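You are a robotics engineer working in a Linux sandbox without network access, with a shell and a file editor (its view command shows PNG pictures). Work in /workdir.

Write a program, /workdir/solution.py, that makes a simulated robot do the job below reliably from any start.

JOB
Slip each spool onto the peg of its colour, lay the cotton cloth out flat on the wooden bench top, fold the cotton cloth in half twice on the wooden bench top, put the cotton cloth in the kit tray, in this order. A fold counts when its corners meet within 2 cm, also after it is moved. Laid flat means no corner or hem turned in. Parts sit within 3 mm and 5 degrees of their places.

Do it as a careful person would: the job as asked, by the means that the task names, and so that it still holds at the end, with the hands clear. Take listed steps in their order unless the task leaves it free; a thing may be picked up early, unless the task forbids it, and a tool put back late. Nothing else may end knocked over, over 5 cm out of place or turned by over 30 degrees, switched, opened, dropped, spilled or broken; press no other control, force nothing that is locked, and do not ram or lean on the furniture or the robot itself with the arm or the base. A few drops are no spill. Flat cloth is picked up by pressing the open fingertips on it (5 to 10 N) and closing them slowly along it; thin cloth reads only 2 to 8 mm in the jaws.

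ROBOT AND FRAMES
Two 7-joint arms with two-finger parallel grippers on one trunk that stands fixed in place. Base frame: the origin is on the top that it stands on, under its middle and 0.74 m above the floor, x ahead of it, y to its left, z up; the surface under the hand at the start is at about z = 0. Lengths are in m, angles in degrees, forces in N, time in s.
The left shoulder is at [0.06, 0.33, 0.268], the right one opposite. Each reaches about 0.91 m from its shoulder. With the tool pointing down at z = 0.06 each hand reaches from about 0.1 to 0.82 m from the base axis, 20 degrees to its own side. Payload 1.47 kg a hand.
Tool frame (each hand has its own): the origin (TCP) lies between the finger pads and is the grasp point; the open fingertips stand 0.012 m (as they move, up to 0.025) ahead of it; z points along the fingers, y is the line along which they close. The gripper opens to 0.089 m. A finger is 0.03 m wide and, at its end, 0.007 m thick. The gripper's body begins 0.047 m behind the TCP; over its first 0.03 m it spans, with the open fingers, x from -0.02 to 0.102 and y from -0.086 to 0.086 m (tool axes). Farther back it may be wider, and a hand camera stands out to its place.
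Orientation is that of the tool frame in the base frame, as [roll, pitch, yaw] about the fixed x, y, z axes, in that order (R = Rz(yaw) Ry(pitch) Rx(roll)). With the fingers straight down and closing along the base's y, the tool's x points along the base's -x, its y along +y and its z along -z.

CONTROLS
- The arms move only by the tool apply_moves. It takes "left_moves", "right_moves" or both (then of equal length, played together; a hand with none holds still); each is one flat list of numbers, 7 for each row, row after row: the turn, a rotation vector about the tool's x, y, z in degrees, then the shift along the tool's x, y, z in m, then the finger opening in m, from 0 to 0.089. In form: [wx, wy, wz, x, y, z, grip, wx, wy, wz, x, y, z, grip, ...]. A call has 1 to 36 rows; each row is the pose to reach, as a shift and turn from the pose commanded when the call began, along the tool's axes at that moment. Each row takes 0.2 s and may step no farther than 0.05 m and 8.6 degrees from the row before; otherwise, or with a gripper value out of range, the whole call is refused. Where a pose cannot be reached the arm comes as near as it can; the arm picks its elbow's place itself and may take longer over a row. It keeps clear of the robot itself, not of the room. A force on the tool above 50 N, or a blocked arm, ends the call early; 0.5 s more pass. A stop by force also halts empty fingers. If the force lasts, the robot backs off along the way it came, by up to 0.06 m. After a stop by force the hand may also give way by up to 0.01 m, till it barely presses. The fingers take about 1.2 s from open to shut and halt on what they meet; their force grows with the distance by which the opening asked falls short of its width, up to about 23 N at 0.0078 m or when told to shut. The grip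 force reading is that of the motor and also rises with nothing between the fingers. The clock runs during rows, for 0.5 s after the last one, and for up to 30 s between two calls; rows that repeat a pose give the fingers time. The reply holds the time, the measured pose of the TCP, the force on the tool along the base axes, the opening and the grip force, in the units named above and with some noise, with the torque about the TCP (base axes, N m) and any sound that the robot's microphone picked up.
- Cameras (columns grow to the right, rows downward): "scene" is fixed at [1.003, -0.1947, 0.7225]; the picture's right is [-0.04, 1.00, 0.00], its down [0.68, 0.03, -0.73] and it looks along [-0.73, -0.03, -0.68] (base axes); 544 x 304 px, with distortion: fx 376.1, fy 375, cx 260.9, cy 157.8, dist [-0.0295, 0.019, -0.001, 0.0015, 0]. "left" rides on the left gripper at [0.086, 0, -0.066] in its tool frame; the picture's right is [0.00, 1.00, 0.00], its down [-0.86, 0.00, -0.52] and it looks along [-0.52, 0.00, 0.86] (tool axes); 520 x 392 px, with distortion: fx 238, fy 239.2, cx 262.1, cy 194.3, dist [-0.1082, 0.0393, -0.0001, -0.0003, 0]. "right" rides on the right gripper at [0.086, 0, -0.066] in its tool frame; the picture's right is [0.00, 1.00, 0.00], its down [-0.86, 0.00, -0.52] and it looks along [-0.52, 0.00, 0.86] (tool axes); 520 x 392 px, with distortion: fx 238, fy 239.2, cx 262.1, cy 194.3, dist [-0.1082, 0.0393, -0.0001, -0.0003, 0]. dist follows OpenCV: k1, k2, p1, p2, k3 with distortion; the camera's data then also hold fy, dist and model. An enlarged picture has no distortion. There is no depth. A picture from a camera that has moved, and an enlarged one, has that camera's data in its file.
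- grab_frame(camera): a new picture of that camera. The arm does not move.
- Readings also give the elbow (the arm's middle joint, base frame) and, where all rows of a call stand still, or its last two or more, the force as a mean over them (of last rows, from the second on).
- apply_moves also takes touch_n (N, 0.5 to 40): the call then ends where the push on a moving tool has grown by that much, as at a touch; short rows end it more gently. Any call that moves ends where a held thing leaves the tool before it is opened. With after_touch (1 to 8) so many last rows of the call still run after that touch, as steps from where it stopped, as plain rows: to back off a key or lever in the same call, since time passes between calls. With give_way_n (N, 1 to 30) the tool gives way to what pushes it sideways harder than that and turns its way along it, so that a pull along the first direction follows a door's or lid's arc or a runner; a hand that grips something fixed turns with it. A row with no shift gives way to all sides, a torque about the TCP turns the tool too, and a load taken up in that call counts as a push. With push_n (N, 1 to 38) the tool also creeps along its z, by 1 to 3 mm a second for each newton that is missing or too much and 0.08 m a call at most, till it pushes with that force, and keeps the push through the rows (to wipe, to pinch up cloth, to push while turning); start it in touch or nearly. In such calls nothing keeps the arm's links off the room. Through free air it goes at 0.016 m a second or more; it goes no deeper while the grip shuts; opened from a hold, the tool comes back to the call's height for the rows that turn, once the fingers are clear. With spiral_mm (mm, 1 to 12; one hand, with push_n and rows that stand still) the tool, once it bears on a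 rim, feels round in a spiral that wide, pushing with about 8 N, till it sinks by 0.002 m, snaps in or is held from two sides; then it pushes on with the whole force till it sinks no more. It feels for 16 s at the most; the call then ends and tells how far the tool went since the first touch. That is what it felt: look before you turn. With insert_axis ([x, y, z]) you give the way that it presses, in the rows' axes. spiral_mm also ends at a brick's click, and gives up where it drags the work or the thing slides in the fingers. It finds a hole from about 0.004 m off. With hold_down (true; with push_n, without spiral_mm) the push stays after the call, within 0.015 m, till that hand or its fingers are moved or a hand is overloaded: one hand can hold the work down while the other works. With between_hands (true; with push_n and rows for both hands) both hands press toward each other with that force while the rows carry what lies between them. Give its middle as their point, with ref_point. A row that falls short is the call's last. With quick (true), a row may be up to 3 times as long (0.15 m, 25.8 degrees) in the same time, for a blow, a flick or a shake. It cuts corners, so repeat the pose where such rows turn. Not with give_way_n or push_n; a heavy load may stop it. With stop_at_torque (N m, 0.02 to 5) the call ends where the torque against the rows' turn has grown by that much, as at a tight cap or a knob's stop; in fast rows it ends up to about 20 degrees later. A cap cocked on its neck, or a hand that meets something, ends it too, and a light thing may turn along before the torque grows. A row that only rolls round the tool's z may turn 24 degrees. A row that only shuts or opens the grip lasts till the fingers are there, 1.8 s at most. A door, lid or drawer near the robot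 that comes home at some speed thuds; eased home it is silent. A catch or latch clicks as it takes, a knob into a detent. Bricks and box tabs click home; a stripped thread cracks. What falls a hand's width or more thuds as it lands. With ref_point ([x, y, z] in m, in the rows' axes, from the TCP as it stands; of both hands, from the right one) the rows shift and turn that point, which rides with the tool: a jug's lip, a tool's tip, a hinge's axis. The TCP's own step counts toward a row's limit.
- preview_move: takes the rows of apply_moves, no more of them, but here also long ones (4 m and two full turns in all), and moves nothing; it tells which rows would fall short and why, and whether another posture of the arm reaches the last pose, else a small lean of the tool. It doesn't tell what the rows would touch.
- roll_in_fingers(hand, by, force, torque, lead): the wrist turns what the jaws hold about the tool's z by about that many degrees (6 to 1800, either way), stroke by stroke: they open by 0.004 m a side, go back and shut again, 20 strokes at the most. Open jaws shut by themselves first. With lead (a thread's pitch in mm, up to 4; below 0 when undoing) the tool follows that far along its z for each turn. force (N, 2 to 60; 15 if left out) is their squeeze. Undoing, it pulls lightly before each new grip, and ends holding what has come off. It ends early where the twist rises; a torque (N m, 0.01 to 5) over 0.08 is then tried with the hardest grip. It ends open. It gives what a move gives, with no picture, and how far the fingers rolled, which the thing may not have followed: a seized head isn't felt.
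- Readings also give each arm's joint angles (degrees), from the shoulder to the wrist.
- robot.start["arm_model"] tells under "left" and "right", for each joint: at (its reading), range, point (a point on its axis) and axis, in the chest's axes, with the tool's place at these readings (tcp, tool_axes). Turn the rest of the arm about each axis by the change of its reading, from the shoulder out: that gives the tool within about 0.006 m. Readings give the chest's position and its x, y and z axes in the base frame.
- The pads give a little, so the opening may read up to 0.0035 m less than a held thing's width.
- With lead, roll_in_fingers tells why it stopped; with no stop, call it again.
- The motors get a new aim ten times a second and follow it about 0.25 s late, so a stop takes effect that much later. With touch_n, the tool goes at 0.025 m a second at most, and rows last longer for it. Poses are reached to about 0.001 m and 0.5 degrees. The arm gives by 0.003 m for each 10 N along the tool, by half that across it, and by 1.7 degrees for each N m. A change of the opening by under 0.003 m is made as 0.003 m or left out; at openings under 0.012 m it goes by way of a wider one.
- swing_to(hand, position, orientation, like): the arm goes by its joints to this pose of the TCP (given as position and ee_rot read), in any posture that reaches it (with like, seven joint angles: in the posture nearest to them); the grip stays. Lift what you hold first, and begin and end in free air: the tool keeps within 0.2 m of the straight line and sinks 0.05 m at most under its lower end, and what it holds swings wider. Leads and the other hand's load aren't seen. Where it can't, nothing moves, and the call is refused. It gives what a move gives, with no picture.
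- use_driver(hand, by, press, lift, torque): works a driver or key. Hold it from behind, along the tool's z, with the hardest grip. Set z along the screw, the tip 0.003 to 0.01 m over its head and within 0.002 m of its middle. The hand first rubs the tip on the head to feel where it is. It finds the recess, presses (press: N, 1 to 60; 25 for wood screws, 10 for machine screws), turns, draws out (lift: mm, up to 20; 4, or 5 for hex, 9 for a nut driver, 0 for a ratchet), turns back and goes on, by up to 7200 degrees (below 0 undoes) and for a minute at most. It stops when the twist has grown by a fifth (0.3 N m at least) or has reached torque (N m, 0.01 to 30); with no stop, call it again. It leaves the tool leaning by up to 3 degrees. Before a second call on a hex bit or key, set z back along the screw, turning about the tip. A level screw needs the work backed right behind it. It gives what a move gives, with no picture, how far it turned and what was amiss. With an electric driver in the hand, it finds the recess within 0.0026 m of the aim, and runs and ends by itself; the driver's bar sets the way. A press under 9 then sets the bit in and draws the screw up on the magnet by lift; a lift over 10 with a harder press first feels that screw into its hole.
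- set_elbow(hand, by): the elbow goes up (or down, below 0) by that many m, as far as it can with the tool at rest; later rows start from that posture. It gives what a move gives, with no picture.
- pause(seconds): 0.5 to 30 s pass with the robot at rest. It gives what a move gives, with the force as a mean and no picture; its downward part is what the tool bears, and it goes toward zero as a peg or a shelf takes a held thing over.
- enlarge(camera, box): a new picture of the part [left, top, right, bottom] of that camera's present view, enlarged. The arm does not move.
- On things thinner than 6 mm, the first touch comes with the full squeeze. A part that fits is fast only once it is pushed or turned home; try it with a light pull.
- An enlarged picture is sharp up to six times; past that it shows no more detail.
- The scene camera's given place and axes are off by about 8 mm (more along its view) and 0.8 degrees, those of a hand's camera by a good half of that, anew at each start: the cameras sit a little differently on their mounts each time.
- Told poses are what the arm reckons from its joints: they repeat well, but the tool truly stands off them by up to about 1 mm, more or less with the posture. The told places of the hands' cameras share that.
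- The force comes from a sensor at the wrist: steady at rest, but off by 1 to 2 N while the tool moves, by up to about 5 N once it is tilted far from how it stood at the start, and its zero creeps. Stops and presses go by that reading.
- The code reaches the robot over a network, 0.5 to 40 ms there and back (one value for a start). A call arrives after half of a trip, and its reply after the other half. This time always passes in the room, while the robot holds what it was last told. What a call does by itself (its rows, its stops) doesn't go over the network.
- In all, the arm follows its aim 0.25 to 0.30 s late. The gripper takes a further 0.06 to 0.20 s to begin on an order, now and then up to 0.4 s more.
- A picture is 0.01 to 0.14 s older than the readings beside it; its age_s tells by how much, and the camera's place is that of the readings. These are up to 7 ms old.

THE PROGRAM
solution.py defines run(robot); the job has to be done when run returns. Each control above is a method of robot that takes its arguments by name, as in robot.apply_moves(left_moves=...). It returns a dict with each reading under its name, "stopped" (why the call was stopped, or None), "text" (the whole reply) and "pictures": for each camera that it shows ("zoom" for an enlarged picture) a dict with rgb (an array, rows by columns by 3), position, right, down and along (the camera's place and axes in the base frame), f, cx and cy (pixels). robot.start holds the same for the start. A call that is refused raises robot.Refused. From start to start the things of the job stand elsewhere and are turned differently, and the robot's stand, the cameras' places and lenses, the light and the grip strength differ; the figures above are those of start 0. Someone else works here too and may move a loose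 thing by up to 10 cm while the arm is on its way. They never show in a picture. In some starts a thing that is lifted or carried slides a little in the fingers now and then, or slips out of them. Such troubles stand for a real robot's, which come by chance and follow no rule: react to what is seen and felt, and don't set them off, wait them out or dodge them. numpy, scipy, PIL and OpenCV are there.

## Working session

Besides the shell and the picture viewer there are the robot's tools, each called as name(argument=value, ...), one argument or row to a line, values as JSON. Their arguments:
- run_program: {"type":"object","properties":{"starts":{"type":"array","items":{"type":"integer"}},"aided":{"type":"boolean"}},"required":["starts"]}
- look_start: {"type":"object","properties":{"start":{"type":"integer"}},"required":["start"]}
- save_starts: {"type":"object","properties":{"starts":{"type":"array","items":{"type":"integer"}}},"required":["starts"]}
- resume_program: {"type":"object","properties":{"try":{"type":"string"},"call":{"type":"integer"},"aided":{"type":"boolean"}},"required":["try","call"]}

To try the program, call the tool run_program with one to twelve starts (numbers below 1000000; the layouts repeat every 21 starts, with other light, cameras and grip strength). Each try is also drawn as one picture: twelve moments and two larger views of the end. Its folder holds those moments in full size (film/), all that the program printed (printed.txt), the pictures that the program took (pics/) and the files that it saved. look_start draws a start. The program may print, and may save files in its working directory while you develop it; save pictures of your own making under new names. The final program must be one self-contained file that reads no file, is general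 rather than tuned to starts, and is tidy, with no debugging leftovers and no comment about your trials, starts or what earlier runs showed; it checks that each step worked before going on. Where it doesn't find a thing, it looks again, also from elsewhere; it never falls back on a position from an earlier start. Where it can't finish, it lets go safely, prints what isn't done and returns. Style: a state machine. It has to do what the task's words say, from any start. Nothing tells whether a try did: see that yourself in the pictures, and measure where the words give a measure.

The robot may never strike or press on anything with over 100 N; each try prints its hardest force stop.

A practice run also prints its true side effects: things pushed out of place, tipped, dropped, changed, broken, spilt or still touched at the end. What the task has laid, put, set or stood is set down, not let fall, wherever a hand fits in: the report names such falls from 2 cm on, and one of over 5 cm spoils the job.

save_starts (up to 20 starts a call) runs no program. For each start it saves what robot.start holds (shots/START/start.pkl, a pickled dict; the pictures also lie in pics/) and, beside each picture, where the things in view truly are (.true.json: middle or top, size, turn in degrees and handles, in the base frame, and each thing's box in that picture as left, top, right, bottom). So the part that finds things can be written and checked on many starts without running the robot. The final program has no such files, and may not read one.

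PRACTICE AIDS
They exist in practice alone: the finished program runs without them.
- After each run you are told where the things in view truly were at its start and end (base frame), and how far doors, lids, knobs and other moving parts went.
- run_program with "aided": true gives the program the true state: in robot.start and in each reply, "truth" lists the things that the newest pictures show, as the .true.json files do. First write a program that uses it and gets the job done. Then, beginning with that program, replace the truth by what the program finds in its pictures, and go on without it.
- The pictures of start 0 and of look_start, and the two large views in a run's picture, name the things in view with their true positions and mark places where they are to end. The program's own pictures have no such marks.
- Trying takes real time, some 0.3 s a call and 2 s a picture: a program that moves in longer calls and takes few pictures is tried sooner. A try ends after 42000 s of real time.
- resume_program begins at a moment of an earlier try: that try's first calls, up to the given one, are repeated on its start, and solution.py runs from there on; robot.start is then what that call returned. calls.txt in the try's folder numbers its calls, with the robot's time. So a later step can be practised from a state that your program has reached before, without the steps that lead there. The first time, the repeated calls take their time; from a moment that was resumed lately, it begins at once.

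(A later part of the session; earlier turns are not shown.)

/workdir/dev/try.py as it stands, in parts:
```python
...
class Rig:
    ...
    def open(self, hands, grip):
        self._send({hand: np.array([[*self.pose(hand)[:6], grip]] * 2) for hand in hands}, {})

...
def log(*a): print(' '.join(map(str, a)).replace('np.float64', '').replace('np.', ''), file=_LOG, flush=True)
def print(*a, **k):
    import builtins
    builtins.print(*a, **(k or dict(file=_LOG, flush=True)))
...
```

```bash
cd /workdir; python3 dev/seq.py 042
```

```text
109 M M [74:0.29] L0(#0:2.4 H0.23,261) [93:0.56] L180(#0:1.5 H0.31,255) [112:0.63] L180(#0:3.0 H0.30,329) [130:0.72] h [143:1.0] sm [160:1.0] F1 [176:0.51/8] b [183:0.51/9] F2 [201:0.26/9] R [210:0.26/7] b [217:0.26/12] STOW [266:0.22/9] L0(fresh1:4.0 H0.11,192) [285:0.35] L180(#0:1.6 H0.15,306) [303:0.42] L180(#0:3.2 H0.30,320) [315:0.75] h [328:1.0] sm [345:1.0] F1 [361:0.51/8] b [368:0.51/9] F2 [386:0.26/10] R [395:0.26/7] b [402:0.26/9] STOW [451:0.23/10] FIN t 798.2 real 2235 

114 M M [73:0.28] d(0.0) [87:0.46] L180(#0:2.0 H0.30,284) [106:0.65] h [119:0.9] L0(#0:3.9 H0.28,330) [137:0.82] h [150:1.0] sm [171:1.0] F1 [183:0.51/7] b [190:0.51/6] F2 [208:0.26/9] R [217:0.26/13] b [224:0.26/19] STOW [273:0.21/13] L0(fresh1:4.0 H0.09,178) [292:0.23] h [307:0.24] !<no safe path> [332:0.26] L0(fresh1:1.6 H0.23,207) [356:0.37] L0(#0:2.3 H0.29,264) [375:0.81] h [388:0.98] sm [409:0.99] F1 [421:0.51/15] b [428:0.52/15] F2 [446:0.26/11] R [455:0.27/20] b [462:0.26/20] STOW [511:0.23/17] FIN t 933.7 real 2558 

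116 M M [72:0.22] !<stopped in row 12 (right hand): the held thin> [95:0.16] d(0.06) [106:0.18] d(0.0) [118:0.18] L0(fresh0:2.8 H0.23,239) [137:0.4] !<no safe path> [155:0.22] L0(fresh1:1.6 H0.10,224) [174:0.34] L180(#1:0.9 H0.21,183) [193:0.29] L0(fresh0:1.6 H0.14,348) [215:0.42] L180(#0:1.3 H0.07,276) [234:0.35] L0(fresh0:1.6 H0.07,271) [257:0.32] h [269:0.33] L0(#0:1.2 H0.06,275) [288:0.38] L0(fresh0:1.6 H0.19,321) [307:0.53] !<the fingers did not get hold of the cloth> [334:0.54] L0(fresh1:1.6 H0.22,287) [353:0.4] L0(#0:1.6 H0.21,319) [371:0.43] L180(#0:2.5 H0.20,307) [389:0.33] !<no safe path> [413:0.22] L0(fresh1:2.8 H0.13,252) [432:0.38] L180(#0:1.1 H0.21,267) [451:0.39] L0(fresh0:1.6 H0.26,273) [466:0.58] h [479:0.94] h [491:0.93] L180(#0:3.2 H0.32,329) [509:0.72] h [521:0.95] h t 1031.0 real 3007 

118 M M [73:0.25] d(0.0) [87:0.53] L180(#0:2.4 H0.32,337) [106:0.83] h [119:0.99] L180(#0:3.0 H0.30,330) [138:0.77] h [151:1.0] sm [168:1.0] L0(#0:2.6 H0.25,345) [183:0.71] h [194:1.0] h [207:1.0] sm [228:1.0] h [241:1.0] F1 [257:0.51/3] b [264:0.5/3] h [276:0.51] L0(fresh0:4.0 H0.27,247) [295:0.58] L180(#0:3.7 H0.30,330) [313:0.77] h [326:1.0] L180(#0:2.8 H0.32,310) [344:0.84] h [357:1.0] h [370:1.0] sm [387:1.0] F1 [403:0.52/5] b [410:0.52/20] F2 [428:0.26/9] R [437:0.26/9] b [444:0.26/13] STOW [489:0.23/9] FIN t 860.5 real 1989 

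119 M M [79:0.28] L0(#0:2.0 H0.29,326) [97:0.79] h [110:0.99] sm [127:1.0] F1 [139:0.52/7] b [146:0.51/9] F2 [164:0.26/9] R [173:0.26/7] b [180:0.26/6] STOW [229:0.21/8] L0(fresh1:4.0 H0.10,194) [248:0.28] L180(#0:0.8 H0.25,277) [282:0.28] !<no corner of the cloth is in reach> !<the cloth is not in view> [353:0.28] !<no corner of the cloth is in reach> [399:0.28] !<no corner of the cloth is in reach> [415:0.28] !<no corner of the cloth is in reach> [431:0.28] !<no corner of the cloth is in reach> [447:0.28] !<no corner of the cloth is in reach> [463:0.28] !<no corner of the cloth is in reach> t 798.8 real 1759 

120 M M [77:0.23] L0(#0:1.0 H0.25,286) [96:0.56] h [109:0.82] L0(#0:3.7 H0.32,348) [127:0.78] h [140:0.99] sm [161:0.99] F1 [177:0.5/10] b [185:0.51/11] F2 !<there is no way to make the second fold> [187:0.51/11] F2 !<there is no way to make the second fold> [189:0.51/11] F2 !<there is no way to make the second fold> [191:0.51/11] L0(fresh0:4.0 H0.27,235) [211:0.46] L180(#0:3.3 H0.32,329) [229:0.72] h [242:1.0] h [255:1.0] sm [272:1.0] F1 [288:0.51/7] b [296:0.52/8] F2 [314:0.26/6] R [324:0.27/10] b [331:0.26/17] STOW [382:0.23/15] FIN t 635.4 real 1674 

121 M M [76:0.26] L0(#0:1.8 H0.27,318) [94:0.74] h [107:1.0] sm [124:1.0] F1 [136:0.49/6] b [143:0.5/8] F2 [161:0.26/8] R [170:0.26/7] b [177:0.25/7] STOW [226:0.23/9] FIN t 396.8 real 1174 

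122 M M [75:0.23] d(0.0) [89:0.53] L0(#0:2.3 H0.27,297) [108:0.67] h [121:1.0] sm [138:1.0] F1 [154:0.52/6] b [161:0.53/12] F2 [179:0.26/7] R [188:0.26/6] b [195:0.25/6] STOW [245:0.23/3] FIN t 404.1 real 1209 

123 M M [73:0.3] L0(#0:2.4 H0.27,341) [91:0.75] h [104:0.98] sm [121:0.99] F1 [133:0.51/15] b [140:0.53/21] F2 [158:0.26/7] R [167:0.25/7] b [174:0.24/9] STOW [223:0.24/5] FIN t 380.7 real 1109 

129 M M [72:0.21] !<the fingers did not get hold of the cloth> [100:0.23] L0(fresh1:1.6 H0.19,264) [123:0.3] L180(#0:1.7 H0.33,193) [142:0.31] L180(#0:1.8 H0.18,329) [161:0.27] L0(fresh0:2.2 H0.18,269) [180:0.29] h [194:0.26] L0(#0:1.1 H0.12,302) [213:0.3] L0(fresh0:1.6 H0.20,279) [232:0.41] L180(#0:2.5 H0.24,319) [251:0.35] L0(fresh0:1.6 H0.32,232) [270:0.68] L180(#1:2.4 H0.35,278) [289:0.67] h [302:0.87] L0(#0:3.8 H0.32,332) [321:0.81] h [334:1.0] L0(#0:2.2 H0.32,315) [352:0.82] h [365:0.98] L0(#0:1.3 H0.32,324) [383:0.83] h [396:1.0] sm [417:1.0] F1 [429:0.51/9] b [436:0.53/12] F2 [454:0.26/14] R [463:0.26/15] b [470:0.26/18] STOW [533:0.23/15] FIN t 987.2 real 2746 

145 M M [74:0.29] L0(#0:2.6 H0.26,333) [92:0.77] h [105:0.98] sm [122:0.98] F1 [138:0.51/10] b [145:0.49/14] F2 [163:0.25/12] R [172:0.27/10] b [179:0.26/11] STOW [228:0.23/11] FIN t 384.1 real 1127 

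293 M M [72:0.28] L0(#0:3.2 H0.33,336) [90:0.81] h [103:1.0] sm [120:1.0] F1 [132:0.52/10] b [139:0.53/17] F2 [157:0.27/9] R [166:0.26/9] b [173:0.24/10] STOW [222:0.21/8] FIN t 375.3 real 1147 
```

```bash
cd /workdir; cat > dev/layt.py <<'E'
import sys,glob,re,numpy as np
for d in sorted(glob.glob(f'/workdir/runs/{sys.argv[1]}_start*')):
    if sys.argv[2:] and d.split('start')[-1] not in sys.argv[2:]: continue
    for l in open(d+'/log.txt'):
        if l.startswith('LAYING'):
            bay=np.array(eval(re.search(r'bay (\[.*?\])',l)[1])); last=eval(re.search(r'last (\[.*?\])',l)[1]); a=np.radians(last[3]-90+last[4]); t=np.array([np.cos(a),np.sin(a)]); print('==',d[-8:],'rolled',last[4],'tilts',last[5:7])
        if l.startswith('LAYT') and 'corners' in l:
            g=lambda k:np.array(eval(re.search(k+r' (\[\[.*?\]\]|\[.*?\])',l)[1])); C,c,tip=g('corners'),g('centre'),g('tips')
            s=lambda p:f'({(p[:2]-bay)@t:.0f},{p[2]})'
            C=sorted(C,key=lambda p:(p[:2]-bay)@t)
            print(' ',l.split()[1].ljust(10),'tips',s(tip),'centre',s(c),'corners',*map(s,C))
E
python3 dev/layt.py 042 121 122 123 145 293 120
```

```text
== start120 rolled 0.0 tilts [46.0, 42.0]
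  0N2hang    tips (-102,240) centre (-97,170) corners (-134,103) (-103,213) (-85,189) (-71,112)
  0N2down    tips (89,27) centre (31,14) corners (-53,10) (-51,6) (86,43) (91,38)
  1N1hang    tips (-99,238) centre (-91,163) corners (-99,90) (-92,100) (-81,97) (-71,90)
  1N1part2   tips (-101,181) centre (-93,105) corners (-100,33) (-91,183) (-82,39) (-71,33)
  1N1part3   tips (-21,158) centre (-24,85) corners (-54,17) (-53,12) (-13,118) (-13,107)
  1N1part4   tips (24,125) centre (-0,61) corners (-56,24) (-55,7) (21,78) (23,87)
  1N1part5   tips (54,85) centre (17,37) corners (-54,7) (-53,7) (47,47) (49,57)
  1N1part9   tips (89,25) centre (31,13) corners (-55,7) (-51,9) (87,41) (88,40)
  1N1down    tips (89,25) centre (31,13) corners (-55,7) (-51,9) (87,41) (88,40)
  2N2hang    tips (-101,239) centre (-91,164) corners (-92,209) (-92,92) (-73,99) (-68,91)
  2N2down    tips (90,26) centre (34,13) corners (-49,7) (-47,8) (88,43) (90,39)
== start121 rolled 180.0 tilts [46.0, 24.0]
  0N1hang    tips (-102,240) centre (-120,178) corners (-137,109) (-130,215) (-102,255) (-97,125)
  0N1down    tips (90,27) centre (33,13) corners (-48,7) (-46,7) (93,42) (93,29)
  1N2hang    tips (-102,238) centre (-121,177) corners (-145,111) (-135,109) (-110,110) (-102,195)
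  1N2part2   tips (-101,198) centre (-120,136) corners (-143,68) (-133,69) (-108,71) (-100,152)
  1N2part3   tips (-76,177) centre (-95,115) corners (-115,48) (-109,48) (-85,50) (-74,132)
  1N2part4   tips (-12,155) centre (-32,95) corners (-53,30) (-51,27) (-27,29) (-11,112)
  1N2part5   tips (29,122) centre (-2,67) corners (-49,24) (-48,25) (14,70) (24,79)
  1N2part9   tips (89,26) centre (32,13) corners (-48,6) (-47,7) (88,40) (89,43)
  1N2down    tips (89,26) centre (32,13) corners (-48,6) (-47,7) (89,40) (89,43)
  2N1hang    tips (-102,239) centre (-119,177) corners (-137,110) (-130,110) (-106,112) (-100,195)
  2N1down    tips (89,24) centre (31,12) corners (-49,7) (-48,7) (89,40) (91,40)
== start122 rolled 180.0 tilts [46.0, 24.0]
  0N2hang    tips (-101,240) centre (-126,180) corners (-142,112) (-138,108) (-121,114) (-101,256)
  0N2down    tips (88,27) centre (26,18) corners (-49,23) (-44,24) (90,46) (91,42)
  1N1hang    tips (-102,238) centre (-128,177) corners (-160,109) (-134,120) (-106,255) (-104,126)
  1N1part2   tips (-101,181) centre (-126,120) corners (-157,52) (-133,66) (-105,72) (-104,194)
  1N1part3   tips (-22,158) centre (-49,97) corners (-75,30) (-58,43) (-32,31) (-22,171)
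  1N1part4   tips (23,125) centre (-12,69) corners (-66,11) (-44,18) (5,34) (22,138)
  1N1part5   tips (53,86) centre (7,40) corners (-66,7) (-48,7) (51,101) (57,105)
  1N1part9   tips (89,26) centre (27,18) corners (-49,24) (-34,24) (88,41) (93,44)
  1N1down    tips (89,26) centre (27,18) corners (-49,24) (-35,24) (88,41) (93,44)
  2N2hang    tips (-102,238) centre (-128,177) corners (-157,110) (-138,121) (-109,128) (-105,254)
  2N2down    tips (88,26) centre (28,18) corners (-51,23) (-34,23) (88,40) (92,46)
== start123 rolled 180.0 tilts [46.0, 24.0]
  0N1hang    tips (-101,240) centre (-126,181) corners (-139,115) (-131,120) (-112,114) (-101,258)
  0N1down    tips (88,26) centre (26,17) corners (-59,14) (-49,20) (89,42) (90,42)
  1N2hang    tips (-101,238) centre (-128,179) corners (-156,112) (-140,121) (-114,113) (-102,256)
  1N2part2   tips (-100,198) centre (-126,138) corners (-151,70) (-136,81) (-110,74) (-101,213)
  1N2part3   tips (-76,177) centre (-102,118) corners (-129,49) (-114,61) (-87,54) (-76,194)
  1N2part4   tips (-12,155) centre (-39,97) corners (-60,30) (-53,39) (-27,32) (-11,171)
  1N2part5   tips (28,121) centre (-9,67) corners (-61,12) (-49,17) (29,137) (29,138)
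  1N2part9   tips (90,26) centre (26,13) corners (-62,8) (-49,17) (90,42) (91,43)
  1N2down    tips (90,26) centre (26,13) corners (-62,8) (-49,17) (90,42) (91,43)
  2N1hang    tips (-101,239) centre (-128,180) corners (-158,113) (-143,121) (-116,113) (-101,257)
  2N1down    tips (89,26) centre (25,13) corners (-62,15) (-49,17) (90,42) (90,43)
== start145 rolled 180.0 tilts [46.0, 24.0]
  0N1hang    tips (-101,240) centre (-128,180) corners (-147,121) (-136,198) (-133,118) (-99,257)
  0N1down    tips (88,26) centre (23,14) corners (-59,7) (-52,26) (87,49) (90,40)
  1N2hang    tips (-101,240) centre (-128,180) corners (-156,123) (-138,196) (-134,118) (-100,257)
  1N2part2   tips (-101,198) centre (-129,138) corners (-159,82) (-137,153) (-137,77) (-100,213)
  1N2part3   tips (-76,177) centre (-105,118) corners (-134,62) (-113,58) (-113,132) (-74,192)
  1N2part4   tips (-12,155) centre (-42,97) corners (-77,42) (-50,113) (-13,177) (-10,170)
  1N2part5   tips (28,122) centre (-9,69) corners (-59,20) (-54,23) (28,144) (30,137)
  1N2part9   tips (88,25) centre (26,14) corners (-54,19) (-53,7) (89,47) (89,40)
  1N2down    tips (88,25) centre (26,14) corners (-54,19) (-53,7) (88,47) (89,40)
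  2N1hang    tips (-101,239) centre (-129,180) corners (-160,122) (-138,214) (-135,134) (-101,256)
  2N1down    tips (88,25) centre (23,13) corners (-57,7) (-55,19) (87,48) (89,39)
== start293 rolled 180.0 tilts [34.0, 24.0]
  0N1hang    tips (-100,241) centre (-115,185) corners (-142,203) (-134,129) (-107,196) (-104,160)
  0N1down    tips (87,28) centre (36,17) corners (-37,23) (-34,17) (91,45) (91,46)
  1N2hang    tips (-100,237) centre (-119,179) corners (-148,129) (-140,211) (-102,179) (-100,109)
  1N2part2   tips (-101,198) centre (-119,141) corners (-148,86) (-141,174) (-101,137) (-100,73)
  1N2part3   tips (-76,177) centre (-94,119) corners (-120,60) (-115,153) (-77,116) (-74,52)
  1N2part4   tips (-11,155) centre (-31,98) corners (-59,39) (-52,131) (-15,94) (-12,29)
  1N2part5   tips (29,122) centre (2,69) corners (-48,24) (-29,14) (22,13) (24,65)
  1N2part9   tips (88,27) centre (36,17) corners (-42,7) (-30,6) (88,47) (92,43)
  1N2down    tips (88,27) centre (36,17) corners (-42,7) (-30,6) (88,47) (92,42)
  2N1hang    tips (-100,238) centre (-121,180) corners (-149,111) (-140,212) (-107,231) (-105,115)
  2N1down    tips (88,27) centre (34,18) corners (-51,9) (-36,16) (87,46) (92,44)
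```

```bash
cd /workdir && wc -l src/*.py && cat src/i_job.py
```

```text
   466 src/a_arms.py
   225 src/b_sight.py
   130 src/c_kit.py
   157 src/d_outline.py
   146 src/e_bench.py
   138 src/f_spools.py
   333 src/g_cloth.py
   282 src/h_folds.py
   132 src/i_job.py
  2009 total


# ---------------------------------------------------------------- the state machine

class Job:
    """Each state is a method that returns the name of the next state; a step with the cloth returns nothing and is followed by 'inspect'."""
    LIMITS = dict(survey=3, mount_spools=12, feel_edge=6, inspect=160, spread=45, haul=40, smooth=12, fold_once=8, bring_out=24,
                  fold_twice=8, turn_round=6, stow=6, finish=2)
    SHAPES = [((0.342, 0.38), (0.342, 0.38), 0.009), ((0.165, 0.186), (0.34, 0.372), 0.02), ((0.16, 0.19), (0.16, 0.192), 0.02)]
    STOWED = (0.145, 0.195), (0.16, 0.197), 0.02
    PATIENCE = 8

    def __init__(self, robot):
        self.rig = Rig(robot)
        self.place = Workplace(self.rig)
        self.fingers = Fingers(self.rig, self.place)
        self.spreading, self.brink = (part(self.rig, self.place, self.fingers) for part in (Spreading, Brink))
        self.folding, self.stowing = (part(self.rig, self.place, self.fingers, self.brink) for part in (Folding, Stowing))
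        self.visits = collections.Counter()
        self.cloth = self.corners = self.ends = None
        self.folds, self.failures, self.steps, self.smoothed = 0, 0, [], False
        self.done = dict.fromkeys(('spools on their pegs', 'cloth folded twice', 'cloth in the tray'), False)

    def survey(self):
        self.place.survey(aside=0.03 * (self.visits['survey'] - 1))
        return 'mount_spools'

    def mount_spools(self):
        view = self.place.see_tray(wide=self.visits['mount_spools'] > 3)
        tray, spools = self.place.tray, Spools(self.rig, self.place)
        empty = [colour for colour in tray.colours if colour not in tray.filled]
        self.done['spools on their pegs'] = not empty
        if not empty:
            return 'feel_edge'
        if not tray.loose:
            spools.stand_up(view, empty[0])
        while tray.loose:
            spools.mount(tray.loose.pop(0))
        return 'mount_spools'

    def feel_edge(self):
        self.place.feel_front()
        return 'inspect'

    def inspect(self):
        """Looks at the cloth, checks the step before and picks the next one."""
        self.cloth = self.place.see_cloth((0.25, 0.24, 0.17)[self.folds], 0 if self.spreading.laid else None)
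        self.place.mind_tray()
        overhangs = self.cloth.outline[:, 0].max() > self.rig.front - 0.003
        self.done['cloth in the tray'] = self.place.tray.holds(self.cloth.outline)
        shape = self.STOWED if self.folds == 2 and self.done['cloth in the tray'] else self.SHAPES[self.folds]
        self.corners = self.cloth.rectangle(*shape, droop=0.02 * (overhangs and self.folds > 0))
        if self.corners is None or self.failures >= 3:
            if self.folds:
                self.spreading.expect_layers()
            self.folds, self.corners = 0, None
        self.done['cloth folded twice'] = self.folds == 2
        if self.folds == 0:
            if overhangs and self.failures < 2 and self.steps[-2:] != ['haul'] * 2 and max(self.spreading.hauls(self.cloth).values()) > -0.03:
                return 'haul'
            return 'spread' if self.corners is None else 'fold_once' if self.smoothed else 'smooth'
        self.ends = self.brink.ends(self.corners, SIZE / self.folds)
        if self.folds == 2 and self.done['cloth in the tray']:
            return 'finish'
        if self.steps[-1] == 'fold_twice':
            return 'turn_round'
        if not self.brink.ready(self.ends[1], tries=self.steps[-2:].count('bring_out')):
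            return 'bring_out'
        return 'fold_twice' if self.folds == 1 else 'stow'

    def spread(self):
        self.smoothed = False
        self.spreading.spread(self.cloth, skip=self.failures % 3)

    def haul(self):
        self.spreading.haul(self.cloth)

    def smooth(self):
        self.smoothed = True
        self.spreading.smooth(self.corners)

    def fold_once(self):
        self.folding.first(self.corners)
        self.folds = 1

    def bring_out(self):
        self.brink.bring(*self.ends)

    def fold_twice(self):
        self.folding.second(*self.ends)
        self.folds = 2

    def turn_round(self):
        self.stowing.turn_round(*self.ends)

    def stow(self):
        self.stowing.stow(self.ends[1])

    def finish(self):
        self.rig.reach({hand: self.place.parked(hand) for hand in HANDS})
        return 'end'

    def recover(self, state):
        """Lets go of what is held, and returns the state to go on with."""
        early = state in ('survey', 'mount_spools', 'feel_edge')
        with contextlib.suppress(Trouble):
            if early:
                self.rig.rise(HANDS, 0.13)
            else:
                self.failures += 1
                self.fingers.let_go(self.spreading.home())
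        return state if early or state == 'finish' else 'inspect'

    def run(self):
        state = 'survey'
        while self.visits[state] < self.LIMITS.get(state, 0) and self.failures < self.PATIENCE:
            self.visits[state] += 1
            try:
                following = getattr(self, state)()
                if following is None:
                    self.steps.append(state)
                    self.failures = 0
                state = following or 'inspect'
            except Trouble as trouble:
                print(f'{state}: {trouble}')
                state = self.recover(state)
        missing = [part for part, done in self.done.items() if not done]
        print('Not done: ' + ', '.join(missing) if missing else 'The job is done.')


def run(robot):
    Job(robot).run()
```

```bash
cd /workdir && cat src/h_folds.py
```

```text
# ---------------------------------------------------------------- folding and stowing

def ends_of(corners):
    """The rear and the front corners of a rectangle, each as a dict by hand."""
    pairs = min((np.roll(corners, k, axis=0) for k in range(4)), key=lambda c: unit(c[0] + c[1] - c[2] - c[3])[0]).reshape(2, 2, 2)
    return [dict(zip(('right', 'left'), sorted(pair, key=lambda corner: corner[1]))) for pair in pairs]


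def sideways(tips, z, heading=90, tilt=52, roll=0, toe=0, **more):
    """Waypoints for tilted hands that point at each other, `heading` running from the right one to the left one.

    Without roll, one finger of each lies above the other, and the cameras are on the side where the held cloth trails.
    Tilt and toe may be given for each hand.
    """
    ways = {}
    for h, tilt, toe in zip(HANDS, np.broadcast_to(tilt, 2), np.broadcast_to(toe, 2)):
        yaw, lean = heading - 90 - SIDE[h] * (roll + toe), tilt * towards(heading - 90 - SIDE[h] * (90 + toe))
        ways[h] = dict(p=[*tips[h], z] - finger_reach(0) * tool_axes(yaw, *lean)[:, 2], yaw=yaw, lean=lean, **more)
    return ways


def held(span, setting, **more):
    """Waypoints for hands that hold an edge of the cloth between them: its middle, its heading, the roll, two tilts and two toes."""
    x, y, z, heading, roll, *angles = setting
    tips = {h: [x, y] + SIDE[h] * towards(heading) * span / 2 for h in HANDS}
    return sideways(tips, z, heading, angles[:2], roll, angles[2:], grip=0.0, **more)


class Brink:
    """Layers of cloth stay in register if they are clamped by their faces, so their end is slid out over the bench's front edge."""
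    STICK_OUT = 0.025
    FINGER_LINE = 0.021
    DEEP = 0.022
    TOE = 6
    JAWS, JAMMED = 0.08, 0.006

    def __init__(self, rig, place, fingers):
        self.rig, self.place, self.fingers = rig, place, fingers
        self.sides = dict.fromkeys(HANDS, 0.0)

    def stick_out(self, corner):
        return corner[0] - self.rig.front

    def ends(self, corners, length):
        """The rear and front corners of a cloth of about this length. Those that droop over the edge are placed as if they did not."""
        rear, front = ends_of(corners)
        for h in HANDS:
            seen = dist(front[h], rear[h])
            if self.stick_out(front[h]) < 0.003:
                self.sides[h] = seen
            known = self.sides[h] if abs(self.sides[h] - length) < 0.02 else length + 0.002
            front[h] = rear[h] + unit(front[h] - rear[h]) * max(seen, known)
        return rear, front

    def ready(self, front, tries):
        """Whether both corners stick out far enough, and not too far. An end that stays slanted is accepted after a few tries."""
        return all(-0.0075 < self.stick_out(corner) - self.STICK_OUT < 0.0075 + 0.005 * tries for corner in front.values())

    def ideal(self, lane, length):
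        """The rear and front corners of a cloth folded to this length, with its end sticking out."""
        x = self.rig.front + self.STICK_OUT
        return [{h: np.array([x - back, lane + SIDE[h] * SIZE / 4]) for h in HANDS} for back in (length, 0)]

    def bring(self, rear, front):
        """Slides the folded cloth till its front end sticks out evenly."""
        end = middle_of(front)
        run = unit(end - middle_of(rear) + dist(end, middle_of(rear)) * perp(unit(front['right'] - front['left'])))
        out, inset = self.stick_out(end), max(0.065, self.stick_out(end) + 0.035)
        spot = end - inset * run
        slant = abs((front['left'] - front['right']) @ run)
        shift = self.STICK_OUT + max(slant / 2 - 0.004, 0) - out + inset * (run[0] - 1)
        for hand, yaw in itertools.product(HANDS[::-1], (180, 90, 270)):
            way = dict(tip=[*spot, 0.012], yaw=yaw + bearing(run), lean=(0, 0), grip=OPEN)
            if self.fingers.slide({hand: way}, {hand: [dict(by=[shift, 0, 0], yaw=yaw, step=0.006, rows=4)]}):
                self.place.cloth_at = self.place.cloth_at + [shift, 0]
                return
        raise Trouble('the end of the cloth is out of reach')

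    def tips(self, front):
        return {h: np.array([self.rig.front + self.FINGER_LINE, front[h][1] - SIDE[h] * self.DEEP]) for h in HANDS}

    def stages(self, front):
        """The waypoints for clamping these corners: hover, slip the fingers over them, shut.

        The fingers go in further at first, so that the lower ones rise straight up and unbend a corner that droops.
        """
        def at(out, aside, z, grip=self.JAWS, **more):
            return sideways({h: tip + [out, SIDE[h] * aside] for h, tip in self.tips(front).items()}, z, toe=self.TOE, grip=grip, **more)

        enter = in_turn(at(0.015, 0.035, -0.01), at(0, 0.028, -0.01, step=0.01), at(0, -0.022, -0.01, step=0.013))
        return at(0.025, 0.04, 0.073), enter, in_turn(at(0, 0, 0.003, 0.03, rows=6), at(0, 0, 0.003, 0.0))

    def clamp(self, front, *stages):
        """Clamps these corners, if the stages can follow. Returns whether it did."""
        rig = self.rig
        hover, enter, shut = self.stages(front)
        if not rig.reach(hover, enter, shut, *stages):
            return False
        try:
            rig.go(enter)
            self.fingers.carry(shut)
            if max(map(rig.width, HANDS)) > self.JAMMED:
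                raise Trouble('a corner is doubled up between the fingers')
        except Trouble:
            rig.move({h: [dict(grip=self.JAWS), enter[h][0], hover[h]] for h in HANDS})
            raise
        return True

    def allows(self, front, *stages):
        hover, *more = self.stages(front)
        state = self.rig.stance(hover)
        return bool(state and self.rig.can(*more, *stages, state=state))

    @staticmethod
    def release(heading, out, up):
        """Opens the fingers and draws the lower ones out from under the cloth."""
        return {h: [dict(grip=0.018), dict(by=[*(out * SIDE[h] * towards(heading)), up], step=0.01), dict(by=[0, 0, 0.065])] for h in HANDS}


class Folding:
    """The two folds."""
    DRAW_DOWN = [(0.235, 0.195, 0), (0.145, 0.168, 0), (0.085, 0.125, 3), (0.015, 0.048, 10), (0, 0.028, 10)]
    TURN_OVER = [(0.003, 0.012), (0.06, 0.024), (0.2, 0.065), (0.35, 0.114), (0.5, 0.162),
                 (0.56, 0.162), (0.7, 0.117), (0.82, 0.079), (0.94, 0.04), (1, 0.0195)]

    def __init__(self, rig, place, fingers, brink):
        self.rig, self.place, self.fingers, self.brink = rig, place, fingers, brink

    def first(self, corners):
        """Pinches the cloth up along its middle line and draws the hanging halves onto the bench, to lie square to its front edge.

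        If it can be done, the front half goes underneath: its corners curl downwards and so do not catch on the bench.
        """
        rig, fingers = self.rig, self.fingers
        middles = (corners + np.roll(corners, 1, axis=0)) / 2
        lines = sorted(((middles[k], middles[k - 2]) for k in range(4)), key=lambda ends: (ends[0] - ends[1]) @ [1, -2])
        lanes = list(itertools.islice(filter(self.workable, self.place.lanes(SIZE + 0.012, SIZE / 4 + 0.01)), 3))
        off = both(dict(grip=0.02), dict(by=[0, 0.035, 0.008], rows=3), dict(z=0.12, lean=(0, 0), ease=True))
        for left, right in lines[:3]:
            across, middle, span = unit(left - right), (left + right) / 2, dist(left, right) - 0.032
            heading = bearing(across) % 360
            stances = fingers.stances({h: fingers.grips(h, middle + SIDE[h] * across * span / 2, heading + 90, 0.045) for h in HANDS})
            for slant, lane, ways in itertools.product((0, 25, 35), lanes, stances):
                centre = np.array([rig.front - 0.012 - SIZE / 2, lane])
                lift, lay = self.draw_down(middle, heading, span - 0.003, {h: ways[h]['yaw'] - heading for h in HANDS}, centre, slant)
                if rig.reach(fingers.hover(ways), fingers.descent(ways), lift, lay, off):
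                    fingers.pinch(ways, {h: -0.004 * SIDE[h] * across for h in HANDS})
                    fingers.carry(lift)
                    fingers.carry(lay)
                    rig.move(off)
                    self.place.cloth_at = centre
                    return
        raise Trouble('there is no way to make the first fold')

    def draw_down(self, middle, heading, span, yaws, centre, slant):
        """One stage that lifts the middle line and turns it square to the front edge, and one that lays the halves down to the left.

        With a slant, the left hand keeps its wrist away from the right arm.
        """
        def at(to_go):
            return centre + [0, SIZE / 4 - 0.01 - to_go]

        start, top = at(self.DRAW_DOWN[0][0]), self.DRAW_DOWN[0][1] + 0.015
        lift = [abreast(middle + (start - middle) * share ** 2, heading + (180 - heading) * share, span, top, yaws, grip=0.0, step=0.028, ease=True)
                for share in np.linspace(0, 1, 2 + int(abs(180 - heading) / 15))]
        lay = [abreast(at(to_go), 180, span, z, yaws, lean=(0, -lean), step=0.022, ease=True, rows=1 if k else 5)
               for k, (to_go, z, lean) in enumerate(self.DRAW_DOWN)]
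        for step in lift[1:] + lay[:-2] if slant else ():
            step['left']['lean'] = 0, -slant
        return in_turn(*lift), in_turn(*lay)

    def workable(self, lane):
        """Whether the second fold can be made in this lane, even if the cloth lies a little off."""
        ends = (self.brink.ideal(lane + off, SIZE) for off in (-0.012, 0.012))
        return all(any(self.brink.allows(front, *stages) for stages in self.turn_overs(rear, front)) for rear, front in ends)

    def turn_overs(self, rear, front):
        """Ways to turn the clamped end over onto the rear end and let go of it."""
        brink = self.brink
        first = brink.tips(front)
        last = {h: rear[h] + [brink.stick_out(front[h]) - brink.FINGER_LINE, -SIDE[h] * (brink.DEEP + 0.003)] for h in HANDS}
        for bulge, tilt in itertools.product((12, 0), (48, 42, 36)):
            path = [sideways({h: first[h] + k * (last[h] - first[h]) for h in HANDS}, z, tilt=52 + bulge * np.sin(np.pi * k) + (tilt - 52) * k,
                             roll=180 * k, toe=brink.TOE * (1 - k), grip=0.0, step=0.018) for k, z in self.TURN_OVER]
            yield in_turn(*path), brink.release(90, 0.035, 0.013)

    def dragged(self, corner):
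        """How far forward this corner of the lower half has been dragged, as the right hand sees it shortly before landing."""
        with contextlib.suppress(Trouble):
            for seen in Cloth(self.place.eyes.wide('right'), corner, 0.075).corners():
                if seen.clean > 0.2 and dist(seen.place, corner) < 0.03:
                    return np.clip(seen.place[0] - corner[0], 0.0, 0.024)
        return 0.005

    def second(self, rear, front):
        for path, release in self.turn_overs(rear, front):
            if self.brink.clamp(front, path, release):
                self.fingers.carry({h: own[:-2] for h, own in path.items()})
                landings = [{h: [dict(way, by=[shift, 0, 0]) for way in own[-2:]] for h, own in path.items()}
                            for shift in (self.dragged(rear['right']), 0)]
                self.fingers.carry(landings[0] if self.rig.can(landings[0], release) else landings[1])
                self.rig.move(release)
                self.place.cloth_at = middle_of(rear) + [SIZE / 4, 0]
                return
        raise Trouble('there is no way to make the second fold')


class Stowing:
    """Turns the folded cloth so that its open end sticks out, clamps all layers there, and lays it in the tray."""
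    LIFT = [(0.001, 0.012, 0, 52, Brink.TOE), (0.01, 0.024, 8, 52, Brink.TOE), (0.08, 0.11, 50, 58, 0), (0.15, 0.19, 90, 60, 0)]
    LAY = [(0.19, 0.24, 1), (0.19, 0.18, 1), (0.11, 0.158, 0.8), (0.065, 0.125, 0.6), (0.035, 0.085, 0.38), (0.015, 0.045, 0.12), (0, 0.025, 0)]
    LAG = 13

    def __init__(self, rig, place, fingers, brink):
        self.rig, self.place, self.fingers, self.brink = rig, place, fingers, brink

    def workable(self, lane):
        """Whether the cloth can be taken to the tray from this lane, even if it lies a little off."""
        brink = self.brink
        fronts = (brink.ideal(lane + off, SIZE / 2)[1] for off in (-0.01, 0.01))
        return all(brink.allows(front) and any(brink.allows(front, *stages) for stages in self.journeys(front)) for front in fronts)

    def turn_round(self, rear, front):
        rig, centre = self.rig, (middle_of(rear) + middle_of(front)) / 2
        askew = bearing(middle_of(front) - middle_of(rear))
        for lane in filter(self.workable, self.place.lanes(SIZE / 2 + 0.012, SIZE / 4 + 0.01, centre[1])[:10]):
            pivot = np.array([rig.front - 0.155, self.place.lanes(0.29, 0.13, lane)[0]])
            end = np.array([rig.front - SIZE / 4 - 0.005, lane])
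            for hand, sense in itertools.product(HANDS[::-1], (1, -1)):
                yaw = 90 * round(rig.arm[hand].azimuth(pivot) / 90) + 180 - 90 * sense
                way = dict(tip=[*centre, 0.014], yaw=yaw + askew, lean=(0, 0), grip=OPEN)
                path = [dict(by=[*(pivot - centre), 0], yaw=yaw, step=0.009), *(dict(yaw=yaw + sense * (turn + self.LAG), rows=10) for turn in (55, 118, 180)),
                        dict(by=[*(end - pivot), 0], step=0.008)]
                if self.fingers.slide({hand: way}, {hand: path}):
                    self.place.cloth_at = end
                    return
        raise Trouble('there is no way to turn the folded cloth round')

    def layings(self, span):
        """Ways to lay the hanging cloth in the large compartment, as the first and the last setting of the hands.

        The squarest and most central come first; the later ones leave the right hand more room.
        """
        rig, tray, (run, height, _) = self.rig, self.place.tray, self.LAY[0]
        square = (bearing(tray.along) - 45) % 90 + 45
        headings = sorted((abs(askew) / 6 + abs(axis + askew - 90) / 30, axis + askew)
                          for axis in (square - 90, square, square + 90) for askew in (0, 8, -8, 15, -15))
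        bays = tray.bay + np.array([[0, 0], [0.016, -0.008], [-0.008, -0.018], [0.026, -0.016]])
        for bay, (_, heading), (roll, rolled) in itertools.product(bays, headings[:7], ((140, 180), (90, 0))):
            start, end = (bay + (SIZE / 4 - to_go) * towards(heading - 90 + rolled) for to_go in (run, 0))
            lasts = (np.array([*end, self.LAY[-1][1], heading, rolled, left, right, 0, 0]) for right in (24, 32, 42) for left in (46, 34))
            for last in itertools.islice((last for last in lasts if rig.stance(held(span, last), spare=0.004)), 4):
                left, right = last[5:7]
                firsts = (np.array([*start, height, heading, roll, *angles])
                          for angles in ((left, right, 0, 0), (left, 50, 0, 20), (left, 40, 0, -25), (left, 55, 0, -45), (60, 50, 30, 20)))
                for first in itertools.islice((first for first in firsts if rig.stance(held(span, first), spare=0.01)), 2):
                    yield first, last

    def journeys(self, front):
        """Ways to carry the clamped cloth to the tray, lay it down and let go of it."""
        tips, (run, height, _) = self.brink.tips(front), self.LAY[0]
        (x, y), span = middle_of(tips), dist(*tips.values()) - 0.006
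        lift = [[x - back, y, z, 90, roll, tilt, tilt, toe, toe] for back, z, roll, tilt, toe in self.LIFT]
        for first, last in self.layings(span):
            top = np.array([*lift[-1][:2], height, 90, first[4], 52, 52, 0, 0])
            over = [top + np.r_[[k] * 5, [min(2 * k, 1)] * 4] * (first - top) for k in np.linspace(0, 1, 5)]
            lay = [np.r_[(last + to_go / run * (first - last))[:2], z, (last + share * (first - last))[3:]] for to_go, z, share in self.LAY]
            yield (in_turn(*(held(span, setting, step=0.021) for setting in lift + over)),
                   in_turn(*(held(span, setting, step=0.016, rows=1 if k else 6) for k, setting in enumerate(lay))),
                   self.brink.release(last[3], 0.027, 0.027))

    def stow(self, front):
        for journey, lay, release in self.journeys(front):
            if self.brink.clamp(front, journey, lay, release):
                self.fingers.carry(journey)
                self.place.cloth_at = self.place.tray.bay
                self.fingers.carry(lay)
                self.rig.move(release)
                return
        raise Trouble('there is no way to carry the cloth to the tray')
```

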